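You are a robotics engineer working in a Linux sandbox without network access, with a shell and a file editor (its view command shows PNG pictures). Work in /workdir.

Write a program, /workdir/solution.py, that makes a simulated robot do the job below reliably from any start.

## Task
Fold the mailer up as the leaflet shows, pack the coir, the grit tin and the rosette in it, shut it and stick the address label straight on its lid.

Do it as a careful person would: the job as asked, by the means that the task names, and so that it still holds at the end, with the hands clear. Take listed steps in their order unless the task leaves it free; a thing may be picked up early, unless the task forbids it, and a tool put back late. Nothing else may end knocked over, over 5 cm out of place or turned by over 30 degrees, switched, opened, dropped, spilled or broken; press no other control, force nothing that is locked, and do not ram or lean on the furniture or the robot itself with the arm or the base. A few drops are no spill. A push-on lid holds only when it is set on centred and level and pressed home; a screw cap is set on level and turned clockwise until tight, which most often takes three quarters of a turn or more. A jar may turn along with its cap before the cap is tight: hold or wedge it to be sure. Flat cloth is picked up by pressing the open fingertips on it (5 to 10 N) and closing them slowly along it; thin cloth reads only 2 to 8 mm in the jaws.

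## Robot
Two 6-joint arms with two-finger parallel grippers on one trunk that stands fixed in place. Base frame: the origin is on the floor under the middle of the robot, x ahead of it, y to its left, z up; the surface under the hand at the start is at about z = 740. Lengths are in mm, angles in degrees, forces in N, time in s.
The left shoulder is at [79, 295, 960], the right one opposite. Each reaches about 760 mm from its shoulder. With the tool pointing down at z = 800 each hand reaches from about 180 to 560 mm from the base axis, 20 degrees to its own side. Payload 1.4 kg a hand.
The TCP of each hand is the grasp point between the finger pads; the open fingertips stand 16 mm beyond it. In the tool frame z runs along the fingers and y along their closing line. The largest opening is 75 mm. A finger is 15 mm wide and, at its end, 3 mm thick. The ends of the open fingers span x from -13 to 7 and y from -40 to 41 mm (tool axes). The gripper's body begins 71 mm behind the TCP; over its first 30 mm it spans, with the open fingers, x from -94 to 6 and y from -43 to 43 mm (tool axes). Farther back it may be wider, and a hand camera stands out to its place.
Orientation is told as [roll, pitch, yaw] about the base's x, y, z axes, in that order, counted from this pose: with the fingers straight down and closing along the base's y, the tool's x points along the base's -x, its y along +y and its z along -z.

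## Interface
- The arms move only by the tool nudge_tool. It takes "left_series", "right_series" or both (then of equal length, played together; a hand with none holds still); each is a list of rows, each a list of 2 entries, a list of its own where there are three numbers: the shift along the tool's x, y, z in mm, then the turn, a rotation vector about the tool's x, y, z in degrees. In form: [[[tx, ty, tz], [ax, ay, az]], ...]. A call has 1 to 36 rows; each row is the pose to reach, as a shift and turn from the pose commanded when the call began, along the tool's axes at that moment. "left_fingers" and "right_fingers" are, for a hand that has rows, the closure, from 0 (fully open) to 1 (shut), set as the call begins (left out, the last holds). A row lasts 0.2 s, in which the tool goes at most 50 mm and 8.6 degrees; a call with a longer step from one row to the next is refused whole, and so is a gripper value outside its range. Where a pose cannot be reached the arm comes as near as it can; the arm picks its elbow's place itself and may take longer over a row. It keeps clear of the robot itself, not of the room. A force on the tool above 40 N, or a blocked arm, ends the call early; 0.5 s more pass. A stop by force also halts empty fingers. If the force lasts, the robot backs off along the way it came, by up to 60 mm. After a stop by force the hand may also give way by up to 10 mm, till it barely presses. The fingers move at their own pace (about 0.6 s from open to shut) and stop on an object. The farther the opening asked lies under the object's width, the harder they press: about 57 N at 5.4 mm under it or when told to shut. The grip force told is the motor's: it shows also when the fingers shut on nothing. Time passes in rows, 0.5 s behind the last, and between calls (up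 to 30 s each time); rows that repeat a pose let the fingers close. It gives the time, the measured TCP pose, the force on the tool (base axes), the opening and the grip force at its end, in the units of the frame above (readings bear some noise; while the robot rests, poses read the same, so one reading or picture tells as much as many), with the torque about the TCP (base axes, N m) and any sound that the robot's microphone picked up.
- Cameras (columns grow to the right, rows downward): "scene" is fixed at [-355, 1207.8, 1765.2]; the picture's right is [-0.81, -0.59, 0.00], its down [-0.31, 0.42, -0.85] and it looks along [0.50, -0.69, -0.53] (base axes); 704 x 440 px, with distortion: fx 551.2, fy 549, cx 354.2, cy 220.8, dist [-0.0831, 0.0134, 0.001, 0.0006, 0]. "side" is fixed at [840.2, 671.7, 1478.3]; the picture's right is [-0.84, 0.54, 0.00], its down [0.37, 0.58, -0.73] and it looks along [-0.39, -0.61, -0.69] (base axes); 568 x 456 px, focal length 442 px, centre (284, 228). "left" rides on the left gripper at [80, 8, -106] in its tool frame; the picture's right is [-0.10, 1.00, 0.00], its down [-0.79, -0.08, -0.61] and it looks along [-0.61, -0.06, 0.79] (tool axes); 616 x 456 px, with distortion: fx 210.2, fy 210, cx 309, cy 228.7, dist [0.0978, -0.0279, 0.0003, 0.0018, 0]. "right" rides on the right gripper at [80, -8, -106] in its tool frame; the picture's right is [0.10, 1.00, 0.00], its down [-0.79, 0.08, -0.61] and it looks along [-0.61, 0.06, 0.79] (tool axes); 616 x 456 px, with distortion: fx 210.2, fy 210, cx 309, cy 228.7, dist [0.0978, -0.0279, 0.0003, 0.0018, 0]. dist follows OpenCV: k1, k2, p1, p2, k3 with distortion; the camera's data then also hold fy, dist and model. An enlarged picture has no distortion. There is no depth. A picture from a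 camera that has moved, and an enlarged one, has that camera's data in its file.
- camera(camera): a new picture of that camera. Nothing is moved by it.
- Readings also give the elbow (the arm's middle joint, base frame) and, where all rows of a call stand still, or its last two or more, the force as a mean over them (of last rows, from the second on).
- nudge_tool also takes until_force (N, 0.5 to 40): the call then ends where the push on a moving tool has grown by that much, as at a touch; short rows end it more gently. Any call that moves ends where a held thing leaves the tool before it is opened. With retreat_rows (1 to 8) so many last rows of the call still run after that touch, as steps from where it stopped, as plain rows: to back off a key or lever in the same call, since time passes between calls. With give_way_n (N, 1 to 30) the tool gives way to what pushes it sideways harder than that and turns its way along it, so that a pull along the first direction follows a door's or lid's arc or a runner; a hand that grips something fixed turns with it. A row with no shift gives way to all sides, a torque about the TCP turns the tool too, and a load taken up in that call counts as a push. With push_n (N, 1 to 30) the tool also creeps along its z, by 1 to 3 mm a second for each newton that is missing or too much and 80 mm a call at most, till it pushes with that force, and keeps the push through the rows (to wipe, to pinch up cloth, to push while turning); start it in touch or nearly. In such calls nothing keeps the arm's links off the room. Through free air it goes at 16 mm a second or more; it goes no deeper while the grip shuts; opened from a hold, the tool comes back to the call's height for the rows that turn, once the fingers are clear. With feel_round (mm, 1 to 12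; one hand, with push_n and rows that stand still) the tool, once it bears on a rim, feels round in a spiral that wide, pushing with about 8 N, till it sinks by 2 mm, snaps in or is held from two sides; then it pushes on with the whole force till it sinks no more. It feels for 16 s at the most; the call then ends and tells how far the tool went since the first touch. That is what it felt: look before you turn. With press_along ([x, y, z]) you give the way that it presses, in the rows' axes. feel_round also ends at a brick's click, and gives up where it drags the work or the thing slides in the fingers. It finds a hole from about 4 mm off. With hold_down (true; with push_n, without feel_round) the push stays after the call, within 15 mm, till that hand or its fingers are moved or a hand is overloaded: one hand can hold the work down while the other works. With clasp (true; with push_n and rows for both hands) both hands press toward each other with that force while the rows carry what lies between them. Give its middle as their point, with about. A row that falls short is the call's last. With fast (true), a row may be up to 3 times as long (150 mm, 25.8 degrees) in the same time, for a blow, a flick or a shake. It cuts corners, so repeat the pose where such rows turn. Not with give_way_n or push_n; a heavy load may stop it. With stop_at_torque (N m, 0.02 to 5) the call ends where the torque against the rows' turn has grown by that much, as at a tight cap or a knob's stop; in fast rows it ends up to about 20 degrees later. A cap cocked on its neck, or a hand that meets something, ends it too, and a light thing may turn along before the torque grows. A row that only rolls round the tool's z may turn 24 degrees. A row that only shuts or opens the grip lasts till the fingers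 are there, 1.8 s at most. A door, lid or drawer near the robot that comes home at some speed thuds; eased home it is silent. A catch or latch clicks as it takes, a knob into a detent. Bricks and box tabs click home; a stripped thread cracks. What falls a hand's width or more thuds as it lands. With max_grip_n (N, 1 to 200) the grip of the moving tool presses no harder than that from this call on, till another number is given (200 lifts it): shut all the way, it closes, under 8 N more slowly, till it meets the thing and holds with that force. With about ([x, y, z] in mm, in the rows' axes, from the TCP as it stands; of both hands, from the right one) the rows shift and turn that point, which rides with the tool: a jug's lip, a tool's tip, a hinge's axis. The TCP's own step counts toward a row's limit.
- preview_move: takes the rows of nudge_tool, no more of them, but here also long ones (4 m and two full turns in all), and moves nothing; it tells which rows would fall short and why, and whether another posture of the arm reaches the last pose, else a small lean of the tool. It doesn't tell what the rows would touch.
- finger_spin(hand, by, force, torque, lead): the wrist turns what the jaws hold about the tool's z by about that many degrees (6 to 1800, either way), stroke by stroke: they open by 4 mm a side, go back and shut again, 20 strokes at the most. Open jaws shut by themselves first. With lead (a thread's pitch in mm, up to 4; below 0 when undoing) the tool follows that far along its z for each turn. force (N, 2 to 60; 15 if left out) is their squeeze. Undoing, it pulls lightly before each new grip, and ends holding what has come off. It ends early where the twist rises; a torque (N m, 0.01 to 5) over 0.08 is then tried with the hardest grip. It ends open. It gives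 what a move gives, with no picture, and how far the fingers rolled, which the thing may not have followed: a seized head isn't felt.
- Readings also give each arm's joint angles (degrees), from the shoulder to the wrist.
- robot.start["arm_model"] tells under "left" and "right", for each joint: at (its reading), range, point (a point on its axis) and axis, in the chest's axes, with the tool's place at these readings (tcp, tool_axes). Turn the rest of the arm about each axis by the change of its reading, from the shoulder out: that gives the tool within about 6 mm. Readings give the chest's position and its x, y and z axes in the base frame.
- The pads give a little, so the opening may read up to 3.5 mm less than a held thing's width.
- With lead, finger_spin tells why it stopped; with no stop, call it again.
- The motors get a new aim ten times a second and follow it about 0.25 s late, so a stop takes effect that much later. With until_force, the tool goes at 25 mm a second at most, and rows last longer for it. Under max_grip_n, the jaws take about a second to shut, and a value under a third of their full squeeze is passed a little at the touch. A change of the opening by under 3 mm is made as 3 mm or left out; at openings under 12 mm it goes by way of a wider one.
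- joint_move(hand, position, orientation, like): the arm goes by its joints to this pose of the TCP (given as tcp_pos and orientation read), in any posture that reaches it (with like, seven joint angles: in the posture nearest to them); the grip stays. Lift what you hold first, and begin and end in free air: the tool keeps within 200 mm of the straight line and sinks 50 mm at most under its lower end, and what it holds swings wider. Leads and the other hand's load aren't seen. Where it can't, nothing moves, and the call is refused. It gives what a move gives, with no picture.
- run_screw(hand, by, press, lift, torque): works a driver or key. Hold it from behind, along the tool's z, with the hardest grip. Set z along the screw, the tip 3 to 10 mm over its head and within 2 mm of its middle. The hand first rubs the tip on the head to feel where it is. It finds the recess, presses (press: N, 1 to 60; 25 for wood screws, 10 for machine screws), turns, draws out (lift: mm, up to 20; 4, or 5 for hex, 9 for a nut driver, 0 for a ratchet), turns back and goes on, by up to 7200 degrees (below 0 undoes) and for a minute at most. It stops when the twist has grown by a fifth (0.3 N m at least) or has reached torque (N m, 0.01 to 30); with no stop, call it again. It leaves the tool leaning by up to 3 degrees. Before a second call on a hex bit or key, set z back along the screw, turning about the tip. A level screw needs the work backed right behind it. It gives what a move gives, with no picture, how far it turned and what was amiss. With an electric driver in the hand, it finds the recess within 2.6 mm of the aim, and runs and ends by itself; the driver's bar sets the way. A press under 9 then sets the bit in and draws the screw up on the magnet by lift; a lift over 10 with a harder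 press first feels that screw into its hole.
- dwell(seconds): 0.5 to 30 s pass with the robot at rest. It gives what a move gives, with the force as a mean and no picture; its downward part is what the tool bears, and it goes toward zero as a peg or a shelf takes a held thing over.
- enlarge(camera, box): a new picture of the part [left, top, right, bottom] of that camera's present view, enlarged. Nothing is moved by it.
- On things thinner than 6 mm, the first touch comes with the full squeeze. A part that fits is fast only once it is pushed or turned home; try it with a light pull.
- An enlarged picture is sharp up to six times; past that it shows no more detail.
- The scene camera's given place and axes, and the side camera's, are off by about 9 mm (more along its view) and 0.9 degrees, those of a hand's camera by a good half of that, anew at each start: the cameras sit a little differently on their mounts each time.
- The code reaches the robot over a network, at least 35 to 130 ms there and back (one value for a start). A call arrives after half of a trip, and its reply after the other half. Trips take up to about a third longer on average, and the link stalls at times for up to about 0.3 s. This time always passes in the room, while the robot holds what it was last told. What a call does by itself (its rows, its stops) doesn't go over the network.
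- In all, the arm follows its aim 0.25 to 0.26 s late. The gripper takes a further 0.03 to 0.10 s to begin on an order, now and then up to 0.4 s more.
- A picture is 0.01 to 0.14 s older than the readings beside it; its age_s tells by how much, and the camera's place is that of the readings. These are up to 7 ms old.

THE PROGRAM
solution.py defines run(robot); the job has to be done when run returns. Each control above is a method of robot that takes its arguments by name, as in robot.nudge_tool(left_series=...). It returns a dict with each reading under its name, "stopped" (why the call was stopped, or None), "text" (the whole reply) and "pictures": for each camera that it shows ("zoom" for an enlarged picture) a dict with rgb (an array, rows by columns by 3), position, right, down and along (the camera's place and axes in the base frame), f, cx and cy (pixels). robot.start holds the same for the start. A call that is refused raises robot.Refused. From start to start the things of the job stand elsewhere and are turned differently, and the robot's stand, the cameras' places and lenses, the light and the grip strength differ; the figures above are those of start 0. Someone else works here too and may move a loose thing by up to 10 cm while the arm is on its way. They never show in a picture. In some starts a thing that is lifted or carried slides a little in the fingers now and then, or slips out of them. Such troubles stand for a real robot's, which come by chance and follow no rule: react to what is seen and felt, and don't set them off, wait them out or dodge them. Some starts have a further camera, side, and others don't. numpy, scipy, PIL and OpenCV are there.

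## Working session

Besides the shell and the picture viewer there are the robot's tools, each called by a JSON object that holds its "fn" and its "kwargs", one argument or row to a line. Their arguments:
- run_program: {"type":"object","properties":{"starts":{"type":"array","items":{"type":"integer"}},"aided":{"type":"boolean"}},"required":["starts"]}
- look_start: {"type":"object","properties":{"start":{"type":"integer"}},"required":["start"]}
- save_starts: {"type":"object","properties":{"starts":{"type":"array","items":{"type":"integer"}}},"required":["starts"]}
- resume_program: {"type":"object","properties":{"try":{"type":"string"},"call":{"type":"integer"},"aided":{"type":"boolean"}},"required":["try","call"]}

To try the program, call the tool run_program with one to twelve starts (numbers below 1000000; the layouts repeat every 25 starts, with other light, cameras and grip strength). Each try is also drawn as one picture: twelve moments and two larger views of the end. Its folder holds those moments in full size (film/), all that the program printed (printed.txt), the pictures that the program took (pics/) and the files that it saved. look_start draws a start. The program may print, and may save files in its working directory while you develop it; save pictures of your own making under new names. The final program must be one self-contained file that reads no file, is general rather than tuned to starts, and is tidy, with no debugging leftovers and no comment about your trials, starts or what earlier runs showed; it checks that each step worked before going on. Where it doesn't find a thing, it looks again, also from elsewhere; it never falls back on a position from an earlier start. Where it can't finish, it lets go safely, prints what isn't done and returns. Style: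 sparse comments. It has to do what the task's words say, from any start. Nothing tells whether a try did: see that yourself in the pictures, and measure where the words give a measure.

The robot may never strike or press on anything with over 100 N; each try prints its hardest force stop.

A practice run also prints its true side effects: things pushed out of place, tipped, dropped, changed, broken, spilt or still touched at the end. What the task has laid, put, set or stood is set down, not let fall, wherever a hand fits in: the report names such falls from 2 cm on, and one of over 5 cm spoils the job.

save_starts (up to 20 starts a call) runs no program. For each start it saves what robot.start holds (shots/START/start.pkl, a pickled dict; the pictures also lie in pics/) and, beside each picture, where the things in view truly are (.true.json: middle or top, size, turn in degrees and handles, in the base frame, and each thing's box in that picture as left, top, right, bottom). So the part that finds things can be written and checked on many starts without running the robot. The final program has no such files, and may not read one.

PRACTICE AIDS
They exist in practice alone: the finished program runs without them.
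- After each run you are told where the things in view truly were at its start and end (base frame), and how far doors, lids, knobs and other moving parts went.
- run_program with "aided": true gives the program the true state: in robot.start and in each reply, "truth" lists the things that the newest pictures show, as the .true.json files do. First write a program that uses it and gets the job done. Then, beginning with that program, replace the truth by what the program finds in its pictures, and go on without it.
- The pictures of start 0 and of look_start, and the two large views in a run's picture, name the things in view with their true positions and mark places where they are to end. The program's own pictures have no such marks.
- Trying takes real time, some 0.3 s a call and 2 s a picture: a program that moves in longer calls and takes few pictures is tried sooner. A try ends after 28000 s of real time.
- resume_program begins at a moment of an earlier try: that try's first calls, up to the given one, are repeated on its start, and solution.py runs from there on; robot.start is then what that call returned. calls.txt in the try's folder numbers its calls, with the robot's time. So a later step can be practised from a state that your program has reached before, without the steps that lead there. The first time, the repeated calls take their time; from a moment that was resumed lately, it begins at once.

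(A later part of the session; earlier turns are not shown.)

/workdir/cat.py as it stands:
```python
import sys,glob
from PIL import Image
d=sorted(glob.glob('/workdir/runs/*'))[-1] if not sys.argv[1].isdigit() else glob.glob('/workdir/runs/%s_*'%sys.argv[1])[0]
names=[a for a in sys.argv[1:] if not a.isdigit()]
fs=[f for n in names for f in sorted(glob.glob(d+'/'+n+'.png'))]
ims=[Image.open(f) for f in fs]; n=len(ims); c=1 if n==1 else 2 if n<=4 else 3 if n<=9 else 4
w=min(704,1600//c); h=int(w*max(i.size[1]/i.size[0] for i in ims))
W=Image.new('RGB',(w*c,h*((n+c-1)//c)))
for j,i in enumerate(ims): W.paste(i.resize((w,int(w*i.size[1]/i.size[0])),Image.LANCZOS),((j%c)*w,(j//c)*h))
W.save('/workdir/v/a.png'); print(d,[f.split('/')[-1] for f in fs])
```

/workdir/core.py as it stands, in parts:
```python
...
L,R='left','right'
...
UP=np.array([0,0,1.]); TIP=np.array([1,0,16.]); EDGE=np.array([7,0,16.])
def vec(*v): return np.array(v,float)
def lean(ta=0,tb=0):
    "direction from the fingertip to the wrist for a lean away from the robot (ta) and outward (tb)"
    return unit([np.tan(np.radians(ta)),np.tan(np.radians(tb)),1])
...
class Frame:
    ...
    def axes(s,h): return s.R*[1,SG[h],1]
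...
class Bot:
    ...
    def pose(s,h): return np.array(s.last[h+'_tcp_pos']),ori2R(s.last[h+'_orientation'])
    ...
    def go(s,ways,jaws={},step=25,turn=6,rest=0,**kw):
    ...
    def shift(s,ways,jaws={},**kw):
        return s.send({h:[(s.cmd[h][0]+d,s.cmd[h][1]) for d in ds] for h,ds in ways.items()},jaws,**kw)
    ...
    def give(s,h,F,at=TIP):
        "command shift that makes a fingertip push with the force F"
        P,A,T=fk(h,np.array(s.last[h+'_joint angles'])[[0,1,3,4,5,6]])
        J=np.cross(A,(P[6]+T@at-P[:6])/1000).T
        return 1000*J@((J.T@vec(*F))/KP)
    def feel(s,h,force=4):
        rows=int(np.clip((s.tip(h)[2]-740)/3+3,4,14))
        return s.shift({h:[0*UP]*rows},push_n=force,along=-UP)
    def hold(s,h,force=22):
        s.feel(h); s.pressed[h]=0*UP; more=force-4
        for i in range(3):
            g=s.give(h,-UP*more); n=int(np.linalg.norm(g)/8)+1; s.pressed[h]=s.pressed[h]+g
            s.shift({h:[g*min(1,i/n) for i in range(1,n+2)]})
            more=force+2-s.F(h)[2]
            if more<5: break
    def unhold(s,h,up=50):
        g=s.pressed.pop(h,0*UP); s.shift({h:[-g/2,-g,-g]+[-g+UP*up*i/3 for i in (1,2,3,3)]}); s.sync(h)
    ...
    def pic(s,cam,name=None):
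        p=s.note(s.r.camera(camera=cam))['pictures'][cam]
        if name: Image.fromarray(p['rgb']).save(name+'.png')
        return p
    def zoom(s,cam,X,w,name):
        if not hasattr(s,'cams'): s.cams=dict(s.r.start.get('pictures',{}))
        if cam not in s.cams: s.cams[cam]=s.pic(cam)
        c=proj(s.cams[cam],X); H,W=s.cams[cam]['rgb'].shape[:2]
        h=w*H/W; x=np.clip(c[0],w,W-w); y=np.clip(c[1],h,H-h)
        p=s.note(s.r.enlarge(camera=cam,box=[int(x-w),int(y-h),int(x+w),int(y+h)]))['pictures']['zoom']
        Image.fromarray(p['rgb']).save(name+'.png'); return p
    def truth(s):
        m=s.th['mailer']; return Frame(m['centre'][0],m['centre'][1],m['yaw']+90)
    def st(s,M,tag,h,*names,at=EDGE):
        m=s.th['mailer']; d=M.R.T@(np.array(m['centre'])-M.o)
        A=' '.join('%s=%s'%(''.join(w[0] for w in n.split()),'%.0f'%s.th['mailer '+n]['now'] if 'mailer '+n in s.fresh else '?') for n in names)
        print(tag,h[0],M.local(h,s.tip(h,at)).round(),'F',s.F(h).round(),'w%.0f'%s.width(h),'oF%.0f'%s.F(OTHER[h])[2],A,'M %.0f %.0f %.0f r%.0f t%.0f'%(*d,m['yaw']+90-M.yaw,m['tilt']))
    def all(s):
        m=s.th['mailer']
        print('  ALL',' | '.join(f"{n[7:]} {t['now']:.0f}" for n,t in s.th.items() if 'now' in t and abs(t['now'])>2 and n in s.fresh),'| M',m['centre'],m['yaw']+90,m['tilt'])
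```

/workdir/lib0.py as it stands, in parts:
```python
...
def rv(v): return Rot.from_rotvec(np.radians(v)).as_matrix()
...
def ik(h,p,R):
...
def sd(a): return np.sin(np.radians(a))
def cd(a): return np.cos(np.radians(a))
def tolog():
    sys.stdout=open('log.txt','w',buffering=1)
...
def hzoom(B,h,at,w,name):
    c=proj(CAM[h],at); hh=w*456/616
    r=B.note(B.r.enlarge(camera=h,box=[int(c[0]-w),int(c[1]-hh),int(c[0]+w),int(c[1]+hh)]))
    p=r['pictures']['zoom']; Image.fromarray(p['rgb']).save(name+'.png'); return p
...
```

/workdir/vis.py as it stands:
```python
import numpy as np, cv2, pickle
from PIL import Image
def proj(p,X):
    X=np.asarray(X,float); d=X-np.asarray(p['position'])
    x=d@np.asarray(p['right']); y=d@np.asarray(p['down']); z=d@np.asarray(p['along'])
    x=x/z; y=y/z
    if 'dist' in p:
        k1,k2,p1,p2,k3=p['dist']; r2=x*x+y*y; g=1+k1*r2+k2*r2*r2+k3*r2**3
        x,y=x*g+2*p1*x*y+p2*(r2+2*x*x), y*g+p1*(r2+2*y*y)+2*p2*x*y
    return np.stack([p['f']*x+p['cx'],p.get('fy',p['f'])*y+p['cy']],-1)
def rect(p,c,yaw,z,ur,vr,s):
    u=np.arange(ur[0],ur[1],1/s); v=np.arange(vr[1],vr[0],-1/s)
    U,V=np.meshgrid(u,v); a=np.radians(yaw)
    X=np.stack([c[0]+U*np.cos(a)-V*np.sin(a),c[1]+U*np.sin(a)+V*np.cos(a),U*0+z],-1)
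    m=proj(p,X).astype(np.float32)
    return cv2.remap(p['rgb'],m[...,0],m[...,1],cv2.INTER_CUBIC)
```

View /workdir/v/a.png

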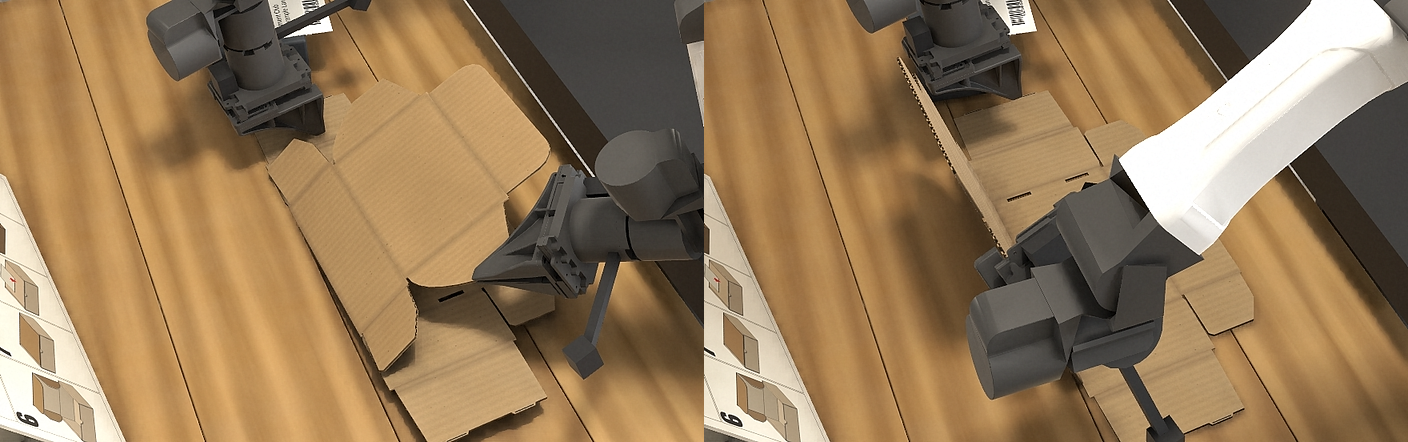

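View /workdir/v/blank_top.png

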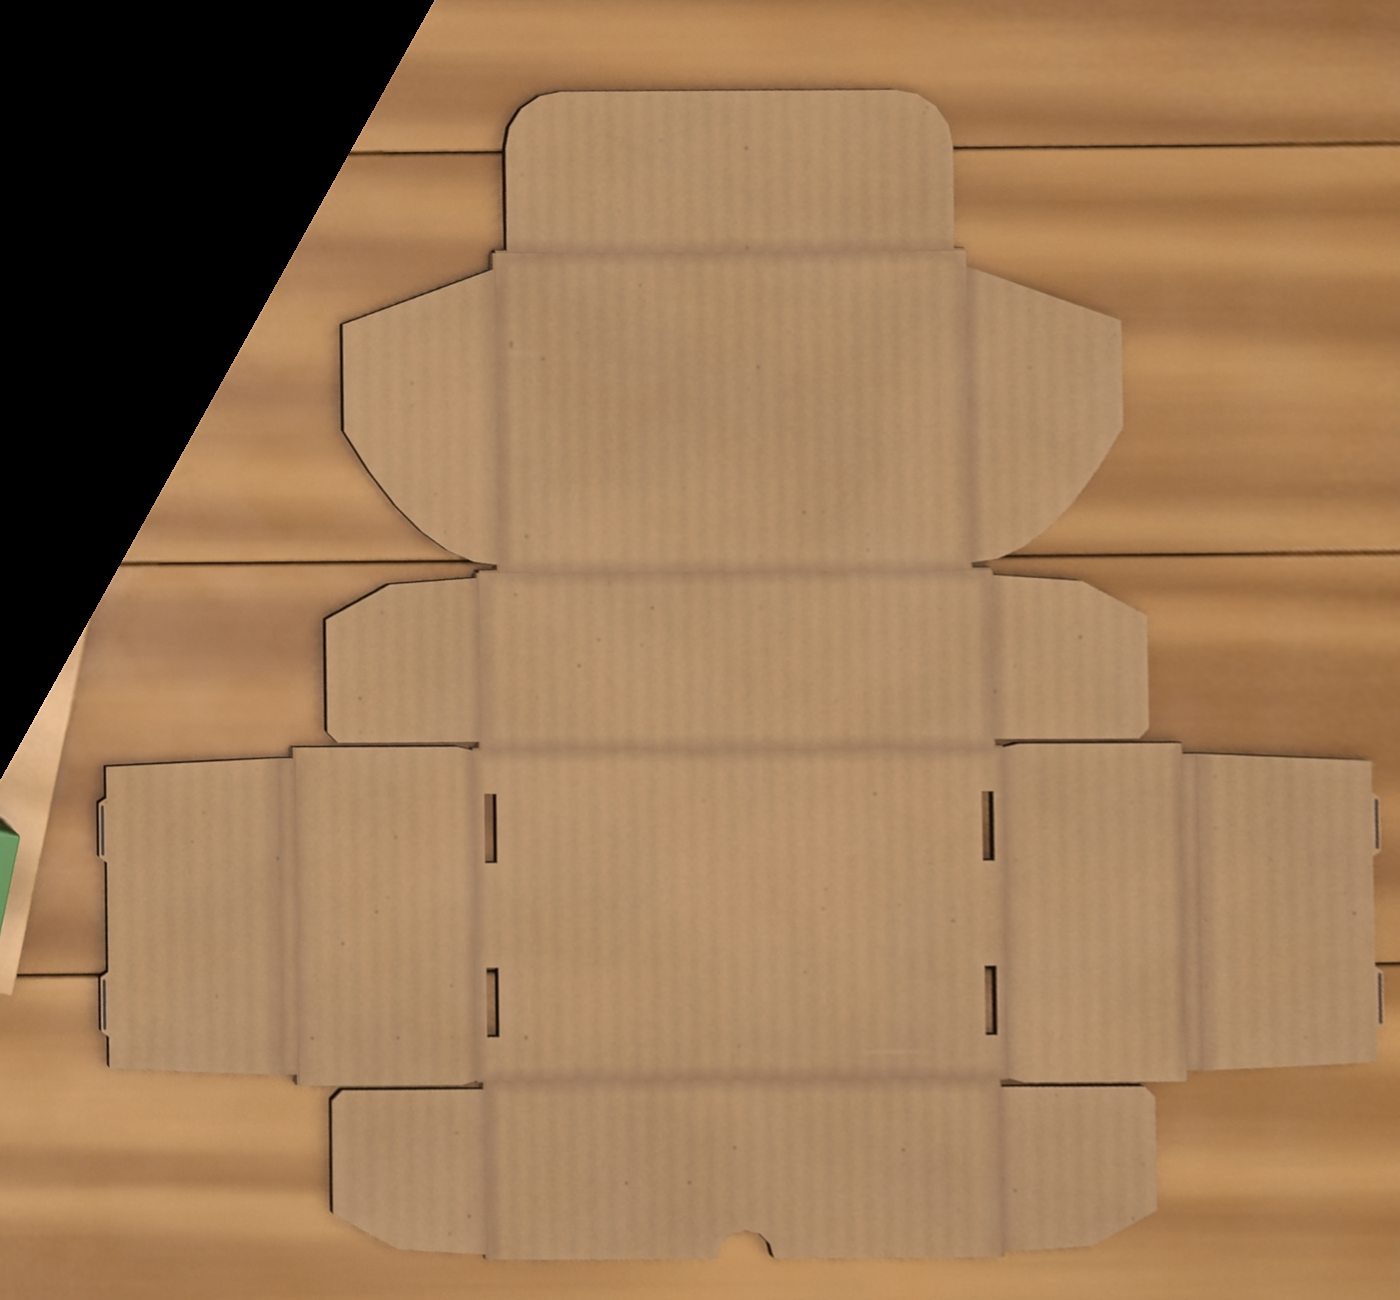

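View /workdir/v/b.png

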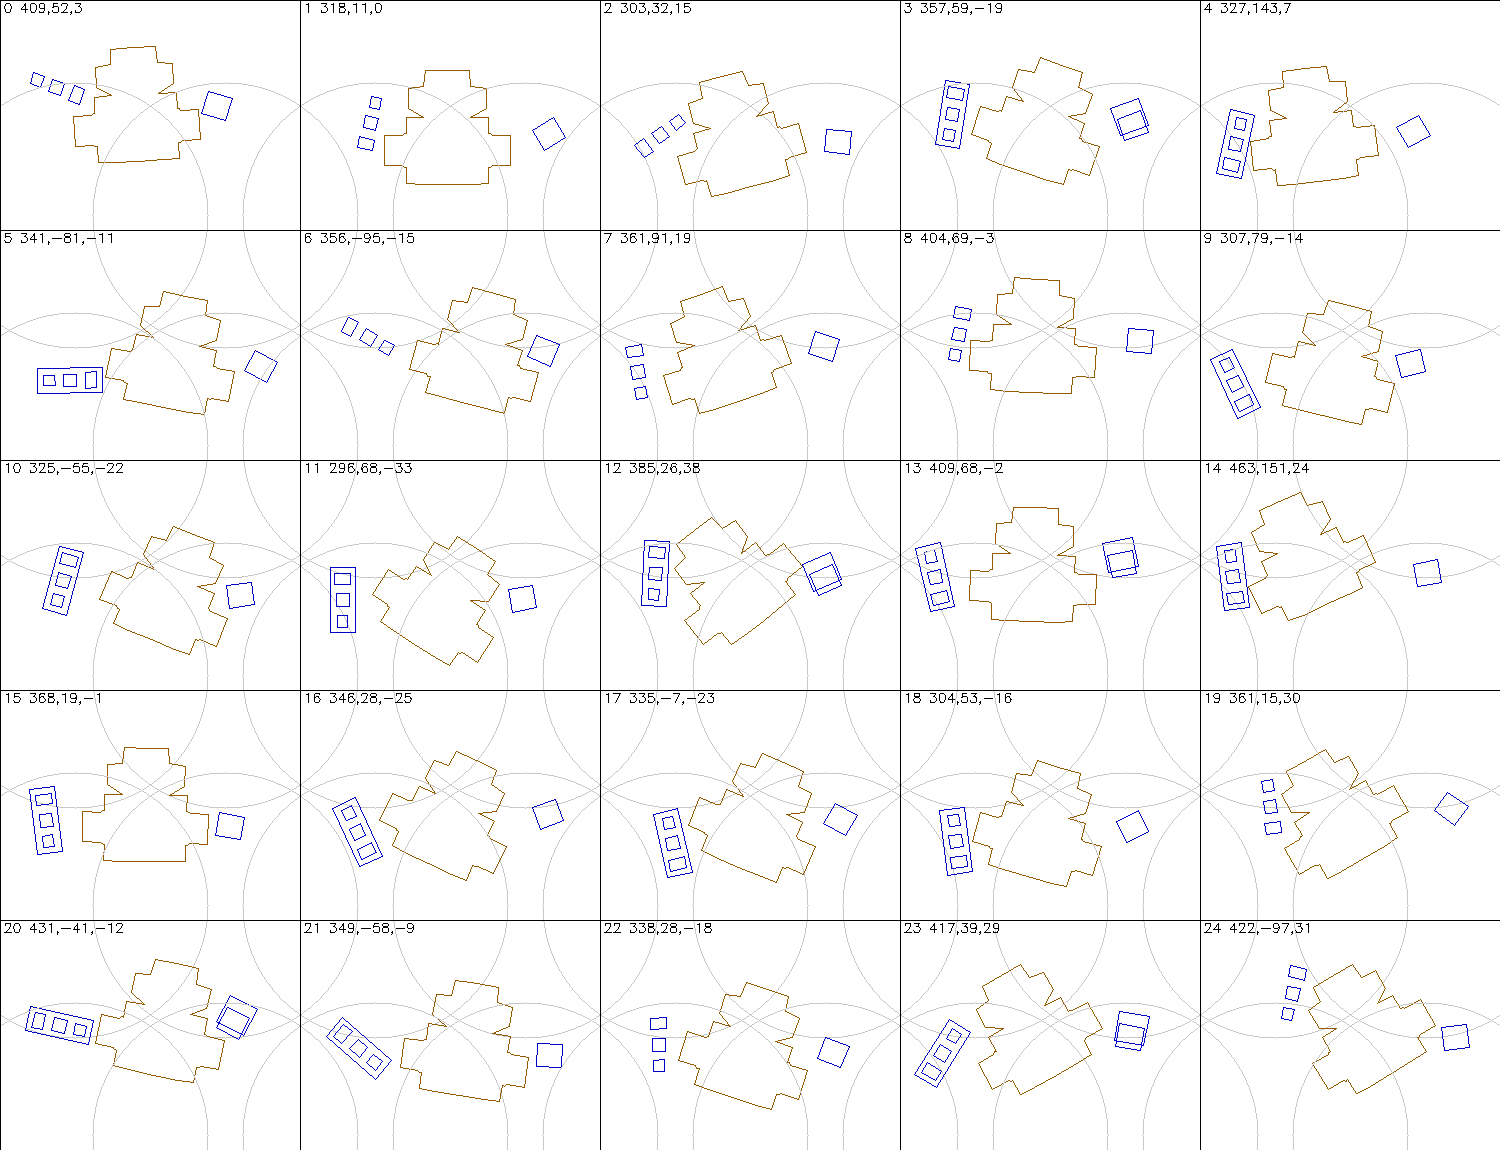

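```bash
cd /workdir; cat plotlay.py; cat runs/042_start15/calls.txt | cut -c1-60 | tail -15
```

```text
import json,glob,numpy as np,cv2
from PIL import Image
half=[(-134,0),(-134,100),(-131,163),(-67,163),(-67,172),(-60,179),(-60,251),(60,251),(60,179),(67,172),(67,165),(131,165),(133,94),(170,155),(250,155),(258,94),(320,89),(320,0)]
OUT=np.array(half+[(a,-b) for a,b in half[::-1]],float)
def R2(d): a=np.radians(d); return np.array([[np.cos(a),-np.sin(a)],[np.sin(a),np.cos(a)]])
import pickle
def lay(n):
    T={}
    for f in glob.glob(f'shots/{n}/**/*.true.json',recursive=True):
        d=json.load(open(f)); d=d if isinstance(d,list) else d.get('things',d)
        for t in d: T[t['name']]=t
    return T
if __name__=='__main__':
    s=.25; W,H=300,230; img=np.full((H*5,W*5,3),255,np.uint8)
    for n in range(25):
        T=lay(n); ox,oy=(n%5)*W,(n//5)*H
        px=lambda P: np.stack([ox+W/2-P[:,1]*s,oy+H-P[:,0]*s],1).astype(np.int32)
        m=T['mailer']; cv2.polylines(img,[px(OUT@R2(m['yaw']+90).T+m['centre'][:2])],True,(150,90,0))
        for k,t in T.items():
            if k.startswith('mailer') or 'size' not in t or 'centre' not in t: continue
            a,b=np.array(t['size'][:2])/2; Q=np.array([[a,b],[a,-b],[-a,-b],[-a,b]])@R2(t.get('yaw',0)).T+t['centre'][:2]
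            cv2.polylines(img,[px(Q)],True,(0,0,200))
        for y in (300,-300): cv2.circle(img,tuple(px(np.array([[60,y]]))[0].tolist()),int(535*s),(200,200,200))
        cv2.putText(img,f"{n} {m['centre'][0]:.0f},{m['centre'][1]:.0f},{m['yaw']+90:.0f}",(ox+3,oy+12),0,.45,(0,0,0)); cv2.rectangle(img,(ox,oy),(ox+W,oy+H),(0,0,0))
    print(sorted(T)); Image.fromarray(img).save('v/b.png')
27 68.3 s nudge_tool
28 69.5 s nudge_tool
29 70.5 s nudge_tool
30 74.6 s nudge_tool
31 76.4 s nudge_tool
32 77.8 s nudge_tool
33 78.9 s nudge_tool
34 79.0 s enlarge
35 82.9 s nudge_tool
36 86.5 s nudge_tool
37 90.4 s nudge_tool
38 92.0 s nudge_tool
39 93.2 s nudge_tool
40 95.3 s nudge_tool
41 95.4 s enlarge
```

```bash
cd /workdir; cat > model.py <<'E'
from core import *
from scipy.spatial import ConvexHull
# flat outlines (a,b) for the left half; name: parent, hinge point, hinge axis, polygon
def sym(P): return P+[(a,-b) for a,b in P[::-1]]
PARTS={
 'base':(None,None,None,sym([(-64,103),(64,103)])),
 'front':('base',(-64,0),(0,1,0),sym([(-133.5,100),(-64,100)])),
 'back':('base',(64,0),(0,-1,0),sym([(64,100),(133,100)])),
 'lid':('back',(133,0),(0,-1,0),sym([(133,93),(258,93)])),
 'tuck':('lid',(258,0),(0,-1,0),sym([(258,87),(300,87),(312,83),(318,75),(320,64)]))}
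for s,k in ((1,'L'),(-1,'R')):
    m=lambda P:[(a,s*b) for a,b in P]
    PARTS.update({
    'fe'+k:('front',(0,s*100),(s,0,0),m([(-67,100),(-67,157),(-71,161),(-116,161),(-128.5,136),(-131,100)])),
    'be'+k:('back',(0,s*100),(s,0,0),m([(67,100),(67,157),(71,161),(116,161),(128.5,136),(131,100)])),
    'wing'+k:('lid',(0,s*93),(s,0,0),m([(136,93),(136,100),(143,118),(160,137),(188,154),(230,154),(251,93)])),
    'outer'+k:('base',(0,s*103),(s,0,0),m([(-67,103),(67,103),(67,172),(-67,172)])),
    'top'+k:('outer'+k,(0,s*172),(s,0,0),m([(-63,172),(63,172),(63,179),(-63,179)])),
    'inner'+k:('top'+k,(0,s*179),(s,0,0),m([(-62,179),(62,179),(58.5,247),(-58.5,247)]))})
def place(name,A):
    par,p,ax,_=PARTS[name]
    if par is None: return np.eye(3),vec(0,0,1.5)
    Rp,tp=place(par,A); Rk=rv(vec(*ax)*A.get(name,A.get(name[:-1],0))); p=vec(*p,0)
    return Rp@Rk,tp+Rp@(p-Rk@p)
_g={}
def grid(name):
    if name not in _g:
        P=np.array(PARTS[name][3],np.float32); lo,hi=P.min(0),P.max(0)
        G=[(a,b) for a in np.arange(lo[0],hi[0],4) for b in np.arange(lo[1],hi[1],4) if cv2.pointPolygonTest(P,(float(a),float(b)),False)>0]
        for u,v in zip(P,np.roll(P,1,0)): G+=list(np.linspace(u,v,int(np.linalg.norm(u-v)/2)+2))
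        _g[name]=np.c_[np.array(G),np.zeros(len(G))]
    return _g[name]
def cloud(name,A): Rk,t=place(name,A); return grid(name)@Rk.T+t
def box(x,y,z): return np.array([(a,b,c) for a in x for b in y for c in z],float)
def pieces(w):
    y=w/2; out={}
    for s,k in ((1,'+'),(-1,'-')):
        a=[(7,0,16),(7,2.5,16),(-5,0,16),(-5,2.5,16),(7,0,-10),(7,7.5,-10),(-26,0,-10),(-26,7.5,-10)]
        b=[(7,0,-10),(7,7.5,-10),(-26,0,-10),(-26,7.5,-10),(7,0,-52),(7,24,-52),(-52,16,-33),(-52,0,-33),(-72,0,-52),(-72,24,-52)]
        out['tip'+k]=(np.array(a,float)+(0,y,0))*(1,s,1); out['fin'+k]=(np.array(b,float)+(0,y,0))*(1,s,1)
        out['root'+k]=(box((-98,7),(0,24),(-62,-52))+(0,y,0))*(1,s,1)
    out['body']=box((-97,5),(-42,42),(-87,-62)); out['cam']=box((70,100),(-23,23),(-125,-95)); out['stalk']=box((-14,85),(-8,8),(-150,-120))
    out['neck']=box((-74,-14),(-30,30),(-200,-87)); out['motor']=box((-110,-14),(-30,30),(-200,-140))
    return out
_h={}
def clear(pose,w,A,M,names=None,lim=12):
    if w not in _h: _h[w]={k:ConvexHull(P).equations for k,P in pieces(w).items()}
    p,T=pose; res=[]
    for n in names or PARTS:
        X=(cloud(n,A)@M.R.T+M.o-p)@T
        d={k:(X@E[:,:3].T+E[:,3]).max(1).min()-1.5 for k,E in _h[w].items()}
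        res+=[(v,n,k) for k,v in d.items() if v<lim]
    return sorted(res)
def report(tag,h,pose,w,A,M,lim=12):
    q,m=ik(h,*pose); X=np.concatenate(list(pieces(w).values()))@pose[1].T+pose[0]; Y=(X-M.o)@M.axes(h)
    low=X[X[:,2]<850]; l75=Y[Y[:,2]<80]
    seen=set(); c=[]
    for v,n,k in clear(pose,w,A,M,lim=lim):
        if (n,k[:3]) not in seen: seen.add((n,k[:3])); c.append('%s/%s %.0f'%(n,k,v))
    print(tag,'m%.0f'%m,q.round().astype(int),'z%.0f x%.0f b%.0f'%(Y[:,2].min(),low[:,0].min() if len(low) else 999,l75[:,1].max() if len(l75) else 0),' '.join(c))
E
cat >> steps.py <<'E'
def side_hold(M,h,z): return M(h,(0,213,z))
def front_pose(M,a,z,w,ta=-12): return M(L,(a,45,z),lean(ta,6),(0,1,0),EDGE,pad=(-w/2,0,0))
def front_wall(B,M):
    s=lambda t: B.st(M,t,L,'front wall','back wall')
    W=lambda a,z,w=30: front_pose(M,a,z,w)
    B.go({L:[W(-146,120),W(-146,12)],R:[side_hold(M,R,100),side_hold(M,R,14)]},{L:30,R:40},rest=1)
    B.hold(R,24); B.feel(L,5); s('down')
    B.shift({L:[M.R@(min(40,7*i),0,0) for i in range(1,8)]},push_n=5,along=-UP); s('pre')
    B.cmd[L]=W(-106,-3+B.give(L,-7*UP)[2])
    B.go({L:[W(*w) for w in [(-106,6),(-104,18),(-98,32)]]},step=6); s('up')
    B.go({L:[W(*w) for w in [(-90,44),(-80,50)]]},step=6); s('up')
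    B.go({L:[W(*w) for w in [(-66,50)]]},step=6); s('up')
    W=lambda th,r: front_pose(M,-64-r*cd(th),r*sd(th)+3,75)
    B.go({L:[W(90,48)]},{L:75},step=6,rest=1); s(90)
    for v in [(120,46),(145,44),(165,42)]:
        B.go({L:[W(*v)]},step=8,rest=1); s(v)
    B.zoom('scene',M.o+(0,0,40),130,'s1')
    B.go({L:[W(130,50),W(90,55),W(70,70),W(80,130)]},step=15,rest=1); s('off')
    B.unhold(R,60); s('free')
    B.zoom('scene',M.o+(0,0,40),130,'s2')
E
cat > t1.py <<'E'
from model import *
from steps import *
M=Frame(390,7,2)
report('pre',L,front_pose(M,-134,0,30),30,dict(back=75),M)
for th,r in [(90,48),(120,46),(145,44),(165,42)]:
    report(th,L,front_pose(M,-64-r*cd(th),r*sd(th)+3,75),75,dict(back=75,front=th),M)
E
python3 t1.py
cat > solution.py <<'E'
import sys; sys.path.insert(0,'/workdir')
from steps import *
def run(robot):
    tolog(); B=Bot(robot); B.pic('scene'); M=B.truth(); B.all()
    p,T=B.cmd[L]; B.go({L:(p+M.R@(-80,20,60),T)})
    front_wall(B,M); B.all()
E
```

```text
pre m53 [ 59  30 122  16  98 -30] z-1 x206 b53 front/tip- -1
90 m56 [ 47  31 105  32  95 -42] z50 x299 b48 front/tip- -1 front/fin- 4
120 m56 [ 45  35 100  32  95 -45] z42 x310 b48 front/tip- 0 front/fin- 11
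145 m57 [ 43  38  99  31  94 -46] z28 x321 b48 front/tip- -0
165 m59 [ 43  40  98  29  94 -46] z13 x325 b52 front/tip- 0 base/tip- 9
```

{"fn": "resume_program", "kwargs": {
  "try": "042_start15",
  "call": 41,
  "aided": true
}}

```text
start 15: the program ran to its end; ended at 127 s after 20 calls; force stops 0; side effects: none; picture: runs/043_start15/film.png
truly, at the start (base frame, mm): mailer middle [368.0, 19.0, 741.0], turned -91.0 degrees; coir middle [482.0, 425.0, 760.0], turned -83.0 degrees; mailer inside top [372.0, 19.0, 743.0], turned -91.0 degrees; grit tin middle [398.0, 415.0, 760.0], turned -83.0 degrees; rosette middle [315.0, 407.0, 766.0], turned -83.0 degrees; address label middle [375.0, -320.0, 815.0], turned -100.0 degrees; mailer right front ear middle [269.0, -109.0, 741.0], turned to -0.0 degrees (shut 90.0, open 0.0); mailer front wall middle [269.0, 20.0, 741.0], turned to 0.0 degrees (shut 90.0, open 0.0); mailer right outer wall middle [366.0, -119.0, 741.0], turned to 0.0 degrees (shut 90.0, open 0.0); mailer right wall top middle [365.0, -157.0, 741.0], turned to 0.0 degrees (shut 90.0, open 0.0); mailer right inner wall middle [365.0, -194.0, 741.0], turned to 0.0 degrees (shut 90.0, open 0.0); mailer left front ear middle [272.0, 149.0, 741.0], turned to -0.0 degrees (shut 90.0, open 0.0); mailer right back ear middle [463.0, -111.0, 741.0], turned to 0.0 degrees (shut 90.0, open 0.0); mailer back wall middle [466.0, 18.0, 741.0], turned to -0.0 degrees (shut 90.0, open 0.0); mailer left outer wall middle [369.0, 157.0, 741.0], turned to 0.0 degrees (shut 90.0, open 0.0); goods board middle [398.0, 415.0, 744.0], turned -83.0 degrees
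truly, at the end (base frame, mm): mailer middle [399.0, 7.0, 741.0], turned -91.0 degrees; coir middle [482.0, 425.0, 760.0], turned -83.0 degrees; mailer inside top [403.0, 7.0, 743.0], turned -91.0 degrees; grit tin middle [398.0, 415.0, 760.0], turned -83.0 degrees; rosette middle [315.0, 407.0, 766.0], turned -83.0 degrees; address label middle [375.0, -320.0, 815.0], turned -100.0 degrees; mailer right inner wall middle [397.0, -206.0, 742.0], turned to 0.1 degrees (shut 90.0, open 0.0); mailer right wall top middle [398.0, -169.0, 742.0], turned to -0.2 degrees (shut 90.0, open 0.0); mailer right outer wall middle [398.0, -131.0, 742.0], turned to 0.0 degrees (shut 90.0, open 0.0); label feeder middle [412.0, -327.0, 777.0], turned -100.0 degrees; mailer right back ear middle [472.0, -122.0, 773.0], turned to -1.2 degrees (shut 90.0, open 0.0); mailer right front ear middle [301.0, -121.0, 742.0], turned to 1.2 degrees (shut 90.0, open 0.0); mailer right lid wing middle [498.0, -112.0, 869.0], turned to 0.3 degrees (shut 90.0, open 0.0); mailer front wall middle [301.0, 8.0, 742.0], turned to 0.2 degrees (shut 90.0, open 0.0); mailer lid middle [499.0, 6.0, 868.0], turned to 1.0 degrees (shut 90.0, open 0.0); mailer left front ear middle [303.0, 137.0, 742.0], turned to 1.2 degrees (shut 90.0, open 0.0)
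truly, parts that move: mailer right front ear turns from 90 (shut) to 0 (open) degrees: -0 at the start, -0 to 2.4 on the way, 1.2 at the end; mailer front wall turns from 90 (shut) to 0 (open) degrees: 0 at the start, 0 to 0.2 on the way, 0.2 at the end; mailer right outer wall turns from 90 (shut) to 0 (open) degrees: 0 at the start, -0.3 to 7.5 on the way, 0 at the end; mailer right wall top turns from 90 (shut) to 0 (open) degrees: 0 at the start, -0.8 to 2.4 on the way, -0.2 at the end; mailer right inner wall turns from 90 (shut) to 0 (open) degrees: 0 at the start, 0 to 0.9 on the way, 0.1 at the end; mailer left front ear turns from 90 (shut) to 0 (open) degrees: -0 at the start, -0 to 1.3 on the way, 1.2 at the end; mailer right back ear turns from 90 (shut) to 0 (open) degrees: 0 at the start, -9.8 to 0.1 on the way, -1.2 at the end; mailer back wall turns from 90 (shut) to 0 (open) degrees: -0 at the start, -0.1 to 103.3 on the way, 73.7 at the end
```

```bash
cd /workdir; ./lg; python3 cat.py 's[12]'
```

```text
  ALL left lid wing 2 | M [390.0, 7.0, 741.0] 2.0 0
down l [-134.   44.    4.] F [-0.  1.  3.] w30 oF23 fw=0 bw=? M 0 0 2 r0 t0
pre l [-102.   45.    2.] F [-6.  4.  4.] w30 oF23 fw=0 bw=? M 9 -0 1 r-2 t0
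up l [-84.  41.  39.] F [-0. -1. -3.] w30 oF23 fw=0 bw=? M 9 -0 2 r-3 t0
up l [-67.  43.  57.] F [-1.  1. -3.] w30 oF24 fw=0 bw=74 M 9 -0 2 r-3 t0
up l [-51.  42.  61.] F [-4.  3.  1.] w30 oF23 fw=0 bw=74 M 9 -0 2 r-3 t0
90 l [-26.  43.  66.] F [-6.  4.  1.] w75 oF23 fw=0 bw=74 M 9 -0 2 r-3 t0
(120, 46) l [-3. 43. 59.] F [-7.  5.  1.] w75 oF23 fw=0 bw=74 M 9 -0 2 r-3 t0
(145, 44) l [ 6. 47. 44.] F [-6.  4.  1.] w75 oF23 fw=0 bw=74 M 9 -0 2 r-3 t0
(165, 42) l [11. 46. 31.] F [-4.  4.  2.] w75 oF23 fw=0 bw=74 M 9 -0 2 r-3 t0
off l [-51.  43. 143.] F [-1.  0. -3.] w75 oF23 fw=0 bw=? M 9 -0 2 r-3 t0
free l [-51.  43. 144.] F [ 0. -0. -2.] w75 oF-3 fw=0 bw=? M 9 -0 1 r-3 t0
  ALL  | M [399.0, 7.0, 741.0] -1.0 0
61 127.2 s enlarge
/workdir/runs/043_start15 ['s1.png', 's2.png']
```

```bash
cd /workdir; python3 - <<'E'
s=open('steps.py').read()
s=s[:s.index('def side_hold')]
s+='''def side_hold(M,h,z): return M(h,(0,213,z))
def base_hold(M,h,z): return M(h,(42,55,z),lean(-3,15),(0,1,0))
def front_pose(M,a,z,w,b=30,ta=-15,tb=6): return M(L,(a,b,z),lean(ta,tb),(0,1,0),EDGE,pad=(-w/2,0,0))
def front_wall(B,M):
    s=lambda t: B.st(M,t,L,'front wall','back wall')
    W=lambda a,z,b=30,tb=6: front_pose(M,a,z,30,b,tb=tb)
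    B.go({L:[W(-146,120),W(-146,12)],R:[base_hold(M,R,120),base_hold(M,R,14)]},{L:30,R:0},rest=1)
    B.hold(R,24); B.feel(L,5); s('down')
    B.shift({L:[M.R@(min(36,7*i),0,0) for i in range(1,8)]},push_n=5,along=-UP); s('pre')
    B.cmd[L]=W(-110,-3+B.give(L,-7*UP)[2])
    B.go({L:[W(*w) for w in [(-110,6),(-108,18),(-102,30)]]},step=6); s('up')
    B.go({L:[W(*w) for w in [(-94,40),(-84,46)]]},step=6); s('up')
    B.go({L:[W(*w) for w in [(-70,46,45,12)]]},step=6); s('up')
    B.go({L:[W(*w) for w in [(-55,44,70,20)]]},step=6,rest=1); s('up')
    W=lambda th,r: front_pose(M,-64-r*cd(th),r*sd(th)+3,75,80,-10,22)
    B.go({L:[W(110,46)]},{L:75},step=6,rest=1); s(110)
    for v in [(130,46),(150,44),(165,42)]:
        B.go({L:[W(*v)]},step=8,rest=1); s(v)
    B.zoom('scene',M.o+(0,0,40),130,'s1')
    B.go({L:[W(130,50),W(90,55),W(70,70),W(80,130)]},step=15,rest=1); s('off')
    B.unhold(R,60); s('free')
    B.zoom('scene',M.o+(0,0,40),130,'s2')
'''
open('steps.py','w').write(s)
E
cat > t1.py <<'E'
from model import *
from steps import *
M=Frame(390,7,2)
report('h',R,base_hold(M,R,3),0,dict(back=74,front=165),M)
for th,r in [(110,46),(145,44),(165,42)]:
    report(th,L,front_pose(M,-64-r*cd(th),r*sd(th)+3,75,80,-10,22),75,dict(back=75,front=th),M)
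E
python3 t1.py
```

```text
h m53 [ 34  48  89  33  79 -57] z1 x384 b81 base/tip+ -1 lid/body 3 back/body 8 wingR/body 9
110 m55 [ 35  22 120  17  78 -53] z46 x304 b90 front/tip- -0 front/fin- 8 feL/fin- 11 feL/tip- 11
145 m58 [ 33  28 117  15  78 -55] z28 x322 b90 front/tip- -0
165 m58 [ 32  30 117  13  78 -55] z13 x326 b105 front/tip- -0 base/tip- 7
```

{"fn": "resume_program", "kwargs": {
  "try": "042_start15",
  "call": 41,
  "aided": true
}}

```text
start 15: the program ran to its end; ended at 130 s after 20 calls; force stops 0; side effects: none; picture: runs/044_start15/film.png
truly, at the start (base frame, mm): mailer middle [368.0, 19.0, 741.0], turned -91.0 degrees; coir middle [482.0, 425.0, 760.0], turned -83.0 degrees; mailer inside top [372.0, 19.0, 743.0], turned -91.0 degrees; grit tin middle [398.0, 415.0, 760.0], turned -83.0 degrees; rosette middle [315.0, 407.0, 766.0], turned -83.0 degrees; address label middle [375.0, -320.0, 815.0], turned -100.0 degrees; mailer right front ear middle [269.0, -109.0, 741.0], turned to -0.0 degrees (shut 90.0, open 0.0); mailer front wall middle [269.0, 20.0, 741.0], turned to 0.0 degrees (shut 90.0, open 0.0); mailer right outer wall middle [366.0, -119.0, 741.0], turned to 0.0 degrees (shut 90.0, open 0.0); mailer right wall top middle [365.0, -157.0, 741.0], turned to 0.0 degrees (shut 90.0, open 0.0); mailer right inner wall middle [365.0, -194.0, 741.0], turned to 0.0 degrees (shut 90.0, open 0.0); mailer left front ear middle [272.0, 149.0, 741.0], turned to -0.0 degrees (shut 90.0, open 0.0); mailer right back ear middle [463.0, -111.0, 741.0], turned to 0.0 degrees (shut 90.0, open 0.0); mailer back wall middle [466.0, 18.0, 741.0], turned to -0.0 degrees (shut 90.0, open 0.0); mailer left outer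 wall middle [369.0, 157.0, 741.0], turned to 0.0 degrees (shut 90.0, open 0.0); goods board middle [398.0, 415.0, 744.0], turned -83.0 degrees
truly, at the end (base frame, mm): mailer middle [392.0, 8.0, 741.0], turned -88.0 degrees; coir middle [482.0, 425.0, 760.0], turned -83.0 degrees; mailer inside top [396.0, 9.0, 743.0], turned -88.0 degrees; grit tin middle [398.0, 415.0, 760.0], turned -83.0 degrees; rosette middle [315.0, 407.0, 766.0], turned -83.0 degrees; address label middle [375.0, -320.0, 815.0], turned -100.0 degrees; mailer right back ear middle [472.0, -118.0, 772.0], turned to -1.2 degrees (shut 90.0, open 0.0); mailer back wall middle [468.0, 11.0, 774.0], turned to 68.5 degrees (shut 90.0, open 0.0); mailer right lid wing middle [507.0, -106.0, 865.0], turned to -0.2 degrees (shut 90.0, open 0.0); mailer right outer wall middle [395.0, -129.0, 742.0], turned to 0.0 degrees (shut 90.0, open 0.0); mailer lid middle [503.0, 12.0, 864.0], turned to 0.2 degrees (shut 90.0, open 0.0); mailer right wall top middle [396.0, -167.0, 742.0], turned to -0.1 degrees (shut 90.0, open 0.0); mailer right inner wall middle [397.0, -205.0, 742.0], turned to 0.1 degrees (shut 90.0, open 0.0); mailer right front ear middle [298.0, -123.0, 742.0], turned to 1.2 degrees (shut 90.0, open 0.0); mailer front wall middle [293.0, 6.0, 742.0], turned to 0.3 degrees (shut 90.0, open 0.0); mailer left front ear middle [291.0, 135.0, 742.0], turned to 1.2 degrees (shut 90.0, open 0.0)
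truly, parts that move: mailer right front ear turns from 90 (shut) to 0 (open) degrees: -0 at the start, -0 to 1.3 on the way, 1.2 at the end; mailer front wall turns from 90 (shut) to 0 (open) degrees: 0 at the start, 0 to 0.3 on the way, 0.3 at the end; mailer right outer wall turns from 90 (shut) to 0 (open) degrees: 0 at the start, 0 to 0 on the way, 0 at the end; mailer right wall top turns from 90 (shut) to 0 (open) degrees: 0 at the start, -0.1 to 0 on the way, -0.1 at the end; mailer right inner wall turns from 90 (shut) to 0 (open) degrees: 0 at the start, 0 to 0.1 on the way, 0.1 at the end; mailer left front ear turns from 90 (shut) to 0 (open) degrees: -0 at the start, -0 to 1.3 on the way, 1.2 at the end; mailer right back ear turns from 90 (shut) to 0 (open) degrees: 0 at the start, -1.2 to 0 on the way, -1.2 at the end; mailer back wall turns from 90 (shut) to 0 (open) degrees: -0 at the start, -0 to 69.5 on the way, 68.5 at the end
```

```bash
cd /workdir; ./lg; python3 cat.py 's[12]'
```

```text
  ALL left lid wing 2 | M [390.0, 7.0, 741.0] 2.0 0
down l [-134.   29.    3.] F [-0.  1.  4.] w29 oF25 fw=0 bw=68 M 0 1 1 r0 t0
pre l [-111.   30.    3.] F [-8.  3.  6.] w30 oF25 fw=-0 bw=68 M 0 1 1 r0 t0
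up l [-91.  25.  38.] F [-0. -1. -4.] w30 oF26 fw=0 bw=68 M 1 1 1 r0 t0
up l [-71.  26.  55.] F [-2.  0. -2.] w30 oF25 fw=0 bw=68 M 1 1 1 r0 t0
up l [-59.  48.  54.] F [ 3. -4. -2.] w30 oF25 fw=0 bw=68 M 1 1 1 r0 t0
up l [-43.  70.  52.] F [ 4. -4. -3.] w30 oF25 fw=0 bw=68 M 1 1 1 r0 t0
110 l [-10.  78.  60.] F [-5.  3.  1.] w74 oF25 fw=0 bw=68 M 1 1 1 r0 t0
(130, 46) l [ 3. 78. 52.] F [-5.  2.  1.] w74 oF26 fw=? bw=68 M 1 1 1 r0 t0
(150, 44) l [ 8. 80. 38.] F [-5.  3.  2.] w74 oF25 fw=? bw=68 M 1 1 1 r0 t0
(165, 42) l [11. 80. 27.] F [-3.  2.  3.] w74 oF24 fw=0 bw=68 M 1 1 1 r0 t0
off l [-50.  77. 142.] F [ 0.  0. -5.] w74 oF24 fw=0 bw=68 M 2 1 1 r0 t0
free l [-51.  77. 142.] F [ 0.  0. -4.] w74 oF-4 fw=0 bw=68 M 2 1 1 r0 t0
  ALL back wall 68 | M [392.0, 8.0, 741.0] 2.0 0
61 129.9 s enlarge
/workdir/runs/044_start15 ['s1.png', 's2.png']
```

```bash
cd /workdir; sed -n 42,52p runs/044_start15/calls.txt | cut -c1-50; cat > solution.py <<'E'
import sys; sys.path.insert(0,'/workdir')
from steps import *
from lib0 import hzoom
def run(robot):
    tolog(); B=Bot(robot); B.pic('scene'); M=B.truth(); B.all()
    p,T=B.cmd[L]; B.go({L:(p+M.R@(-80,20,60),T)})
    s=lambda t: B.st(M,t,L,'front wall','back wall')
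    W=lambda a,z,b=30,tb=6: front_pose(M,a,z,30,b,tb=tb)
    B.go({L:[W(-146,120),W(-146,12)],R:[base_hold(M,R,120),base_hold(M,R,14)]},{L:30,R:0},rest=1)
    B.hold(R,24); B.feel(L,5); s('down'); hzoom(B,L,(0,0,10),60,'s1')
    B.shift({L:[M.R@(min(36,7*i),0,0) for i in range(1,8)]},push_n=5,along=-UP); s('pre'); hzoom(B,L,(0,0,10),60,'s2')
    B.shift({L:[UP*3]*2}); s('a'); hzoom(B,L,(0,0,10),60,'s3')
    B.shift({L:[UP*3]*2}); s('a'); hzoom(B,L,(0,0,10),60,'s4')
    B.shift({L:[UP*3]*2}); s('a'); hzoom(B,L,(0,0,10),60,'s5')
    B.shift({L:[UP*3]*2}); s('a'); hzoom(B,L,(0,0,10),60,'s6')
E
```

```text
42 95.5 s camera
43 97.2 s nudge_tool
44 102.2 s nudge_tool
45 104.5 s nudge_tool
46 105.9 s nudge_tool
47 108.8 s nudge_tool
48 110.8 s nudge_tool
49 113.2 s nudge_tool
50 114.8 s nudge_tool
51 116.3 s nudge_tool
52 118.3 s nudge_tool
```

{"fn": "resume_program", "kwargs": {
  "try": "042_start15",
  "call": 41,
  "aided": true
}}

```text
start 15: the program ran to its end; ended at 117 s after 17 calls; force stops 0; side effects: parcel is still touched; parcel front is still touched; picture: runs/045_start15/film.png
truly, at the start (base frame, mm): mailer middle [368.0, 19.0, 741.0], turned -91.0 degrees; coir middle [482.0, 425.0, 760.0], turned -83.0 degrees; mailer inside top [372.0, 19.0, 743.0], turned -91.0 degrees; grit tin middle [398.0, 415.0, 760.0], turned -83.0 degrees; rosette middle [315.0, 407.0, 766.0], turned -83.0 degrees; address label middle [375.0, -320.0, 815.0], turned -100.0 degrees; mailer right front ear middle [269.0, -109.0, 741.0], turned to -0.0 degrees (shut 90.0, open 0.0); mailer front wall middle [269.0, 20.0, 741.0], turned to 0.0 degrees (shut 90.0, open 0.0); mailer right outer wall middle [366.0, -119.0, 741.0], turned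 to 0.0 degrees (shut 90.0, open 0.0); mailer right wall top middle [365.0, -157.0, 741.0], turned to 0.0 degrees (shut 90.0, open 0.0); mailer right inner wall middle [365.0, -194.0, 741.0], turned to 0.0 degrees (shut 90.0, open 0.0); mailer left front ear middle [272.0, 149.0, 741.0], turned to -0.0 degrees (shut 90.0, open 0.0); mailer right back ear middle [463.0, -111.0, 741.0], turned to 0.0 degrees (shut 90.0, open 0.0); mailer back wall middle [466.0, 18.0, 741.0], turned to -0.0 degrees (shut 90.0, open 0.0); mailer left outer wall middle [369.0, 157.0, 741.0], turned to 0.0 degrees (shut 90.0, open 0.0); goods board middle [398.0, 415.0, 744.0], turned -83.0 degrees
truly, at the end (base frame, mm): mailer middle [391.0, 8.0, 742.0], turned -88.0 degrees; coir middle [482.0, 425.0, 760.0], turned -83.0 degrees; mailer inside top [395.0, 8.0, 743.0], turned -88.0 degrees; grit tin middle [398.0, 415.0, 760.0], turned -83.0 degrees; rosette middle [315.0, 407.0, 766.0], turned -83.0 degrees; address label middle [375.0, -320.0, 815.0], turned -100.0 degrees; mailer front wall middle [293.0, 5.0, 744.0], turned to 4.3 degrees (shut 90.0, open 0.0); mailer right back ear middle [472.0, -118.0, 772.0], turned to -1.2 degrees (shut 90.0, open 0.0); mailer back wall middle [468.0, 11.0, 774.0], turned to 68.5 degrees (shut 90.0, open 0.0); mailer right outer wall middle [395.0, -130.0, 742.0], turned to 0.0 degrees (shut 90.0, open 0.0); mailer left front ear middle [290.0, 134.0, 745.0], turned to 1.3 degrees (shut 90.0, open 0.0); mailer right wall top middle [397.0, -168.0, 742.0], turned to -0.1 degrees (shut 90.0, open 0.0); mailer right lid wing middle [507.0, -106.0, 865.0], turned to -0.2 degrees (shut 90.0, open 0.0); mailer lid middle [503.0, 12.0, 864.0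], turned to 0.2 degrees (shut 90.0, open 0.0); mailer right front ear middle [298.0, -123.0, 745.0], turned to 1.2 degrees (shut 90.0, open 0.0); mailer right inner wall middle [398.0, -205.0, 742.0], turned to 0.1 degrees (shut 90.0, open 0.0)
truly, parts that move: mailer right front ear turns from 90 (shut) to 0 (open) degrees: -0 at the start, -0 to 1.3 on the way, 1.2 at the end; mailer front wall turns from 90 (shut) to 0 (open) degrees: 0 at the start, 0 to 4.3 on the way, 4.3 at the end; mailer right outer wall turns from 90 (shut) to 0 (open) degrees: 0 at the start, 0 to 0 on the way, 0 at the end; mailer right wall top turns from 90 (shut) to 0 (open) degrees: 0 at the start, -0.1 to 0 on the way, -0.1 at the end; mailer right inner wall turns from 90 (shut) to 0 (open) degrees: 0 at the start, 0 to 0.1 on the way, 0.1 at the end; mailer left front ear turns from 90 (shut) to 0 (open) degrees: -0 at the start, -0 to 1.3 on the way, 1.3 at the end; mailer right back ear turns from 90 (shut) to 0 (open) degrees: 0 at the start, -1.2 to 0 on the way, -1.2 at the end; mailer back wall turns from 90 (shut) to 0 (open) degrees: -0 at the start, -0 to 69.5 on the way, 68.5 at the end
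```

```bash
cd /workdir; ./lg; python3 cat.py 's[1-6]'
```

```text
  ALL left lid wing 2 | M [390.0, 7.0, 741.0] 2.0 0
down l [-134.   29.    3.] F [-0.  1.  4.] w29 oF25 fw=0 bw=68 M 0 1 1 r0 t0
pre l [-111.   30.    3.] F [-9.  3. 10.] w30 oF25 fw=-0 bw=68 M 0 1 1 r0 t0
a l [-110.   30.    3.] F [-8.  4.  4.] w30 oF26 fw=-0 bw=68 M 1 1 1 r0 t0
a l [-110.   29.    4.] F [-5.  1. -2.] w30 oF25 fw=0 bw=68 M 1 1 1 r0 t0
a l [-110.   29.    6.] F [-4.  0. -5.] w30 oF25 fw=2 bw=68 M 1 1 1 r0 t0
a l [-110.   30.    9.] F [-2. -3. -5.] w30 oF24 fw=4 bw=68 M 1 1 2 r0 t0
58 116.7 s enlarge
/workdir/runs/045_start15 ['s1.png', 's2.png', 's3.png', 's4.png', 's5.png', 's6.png']
```

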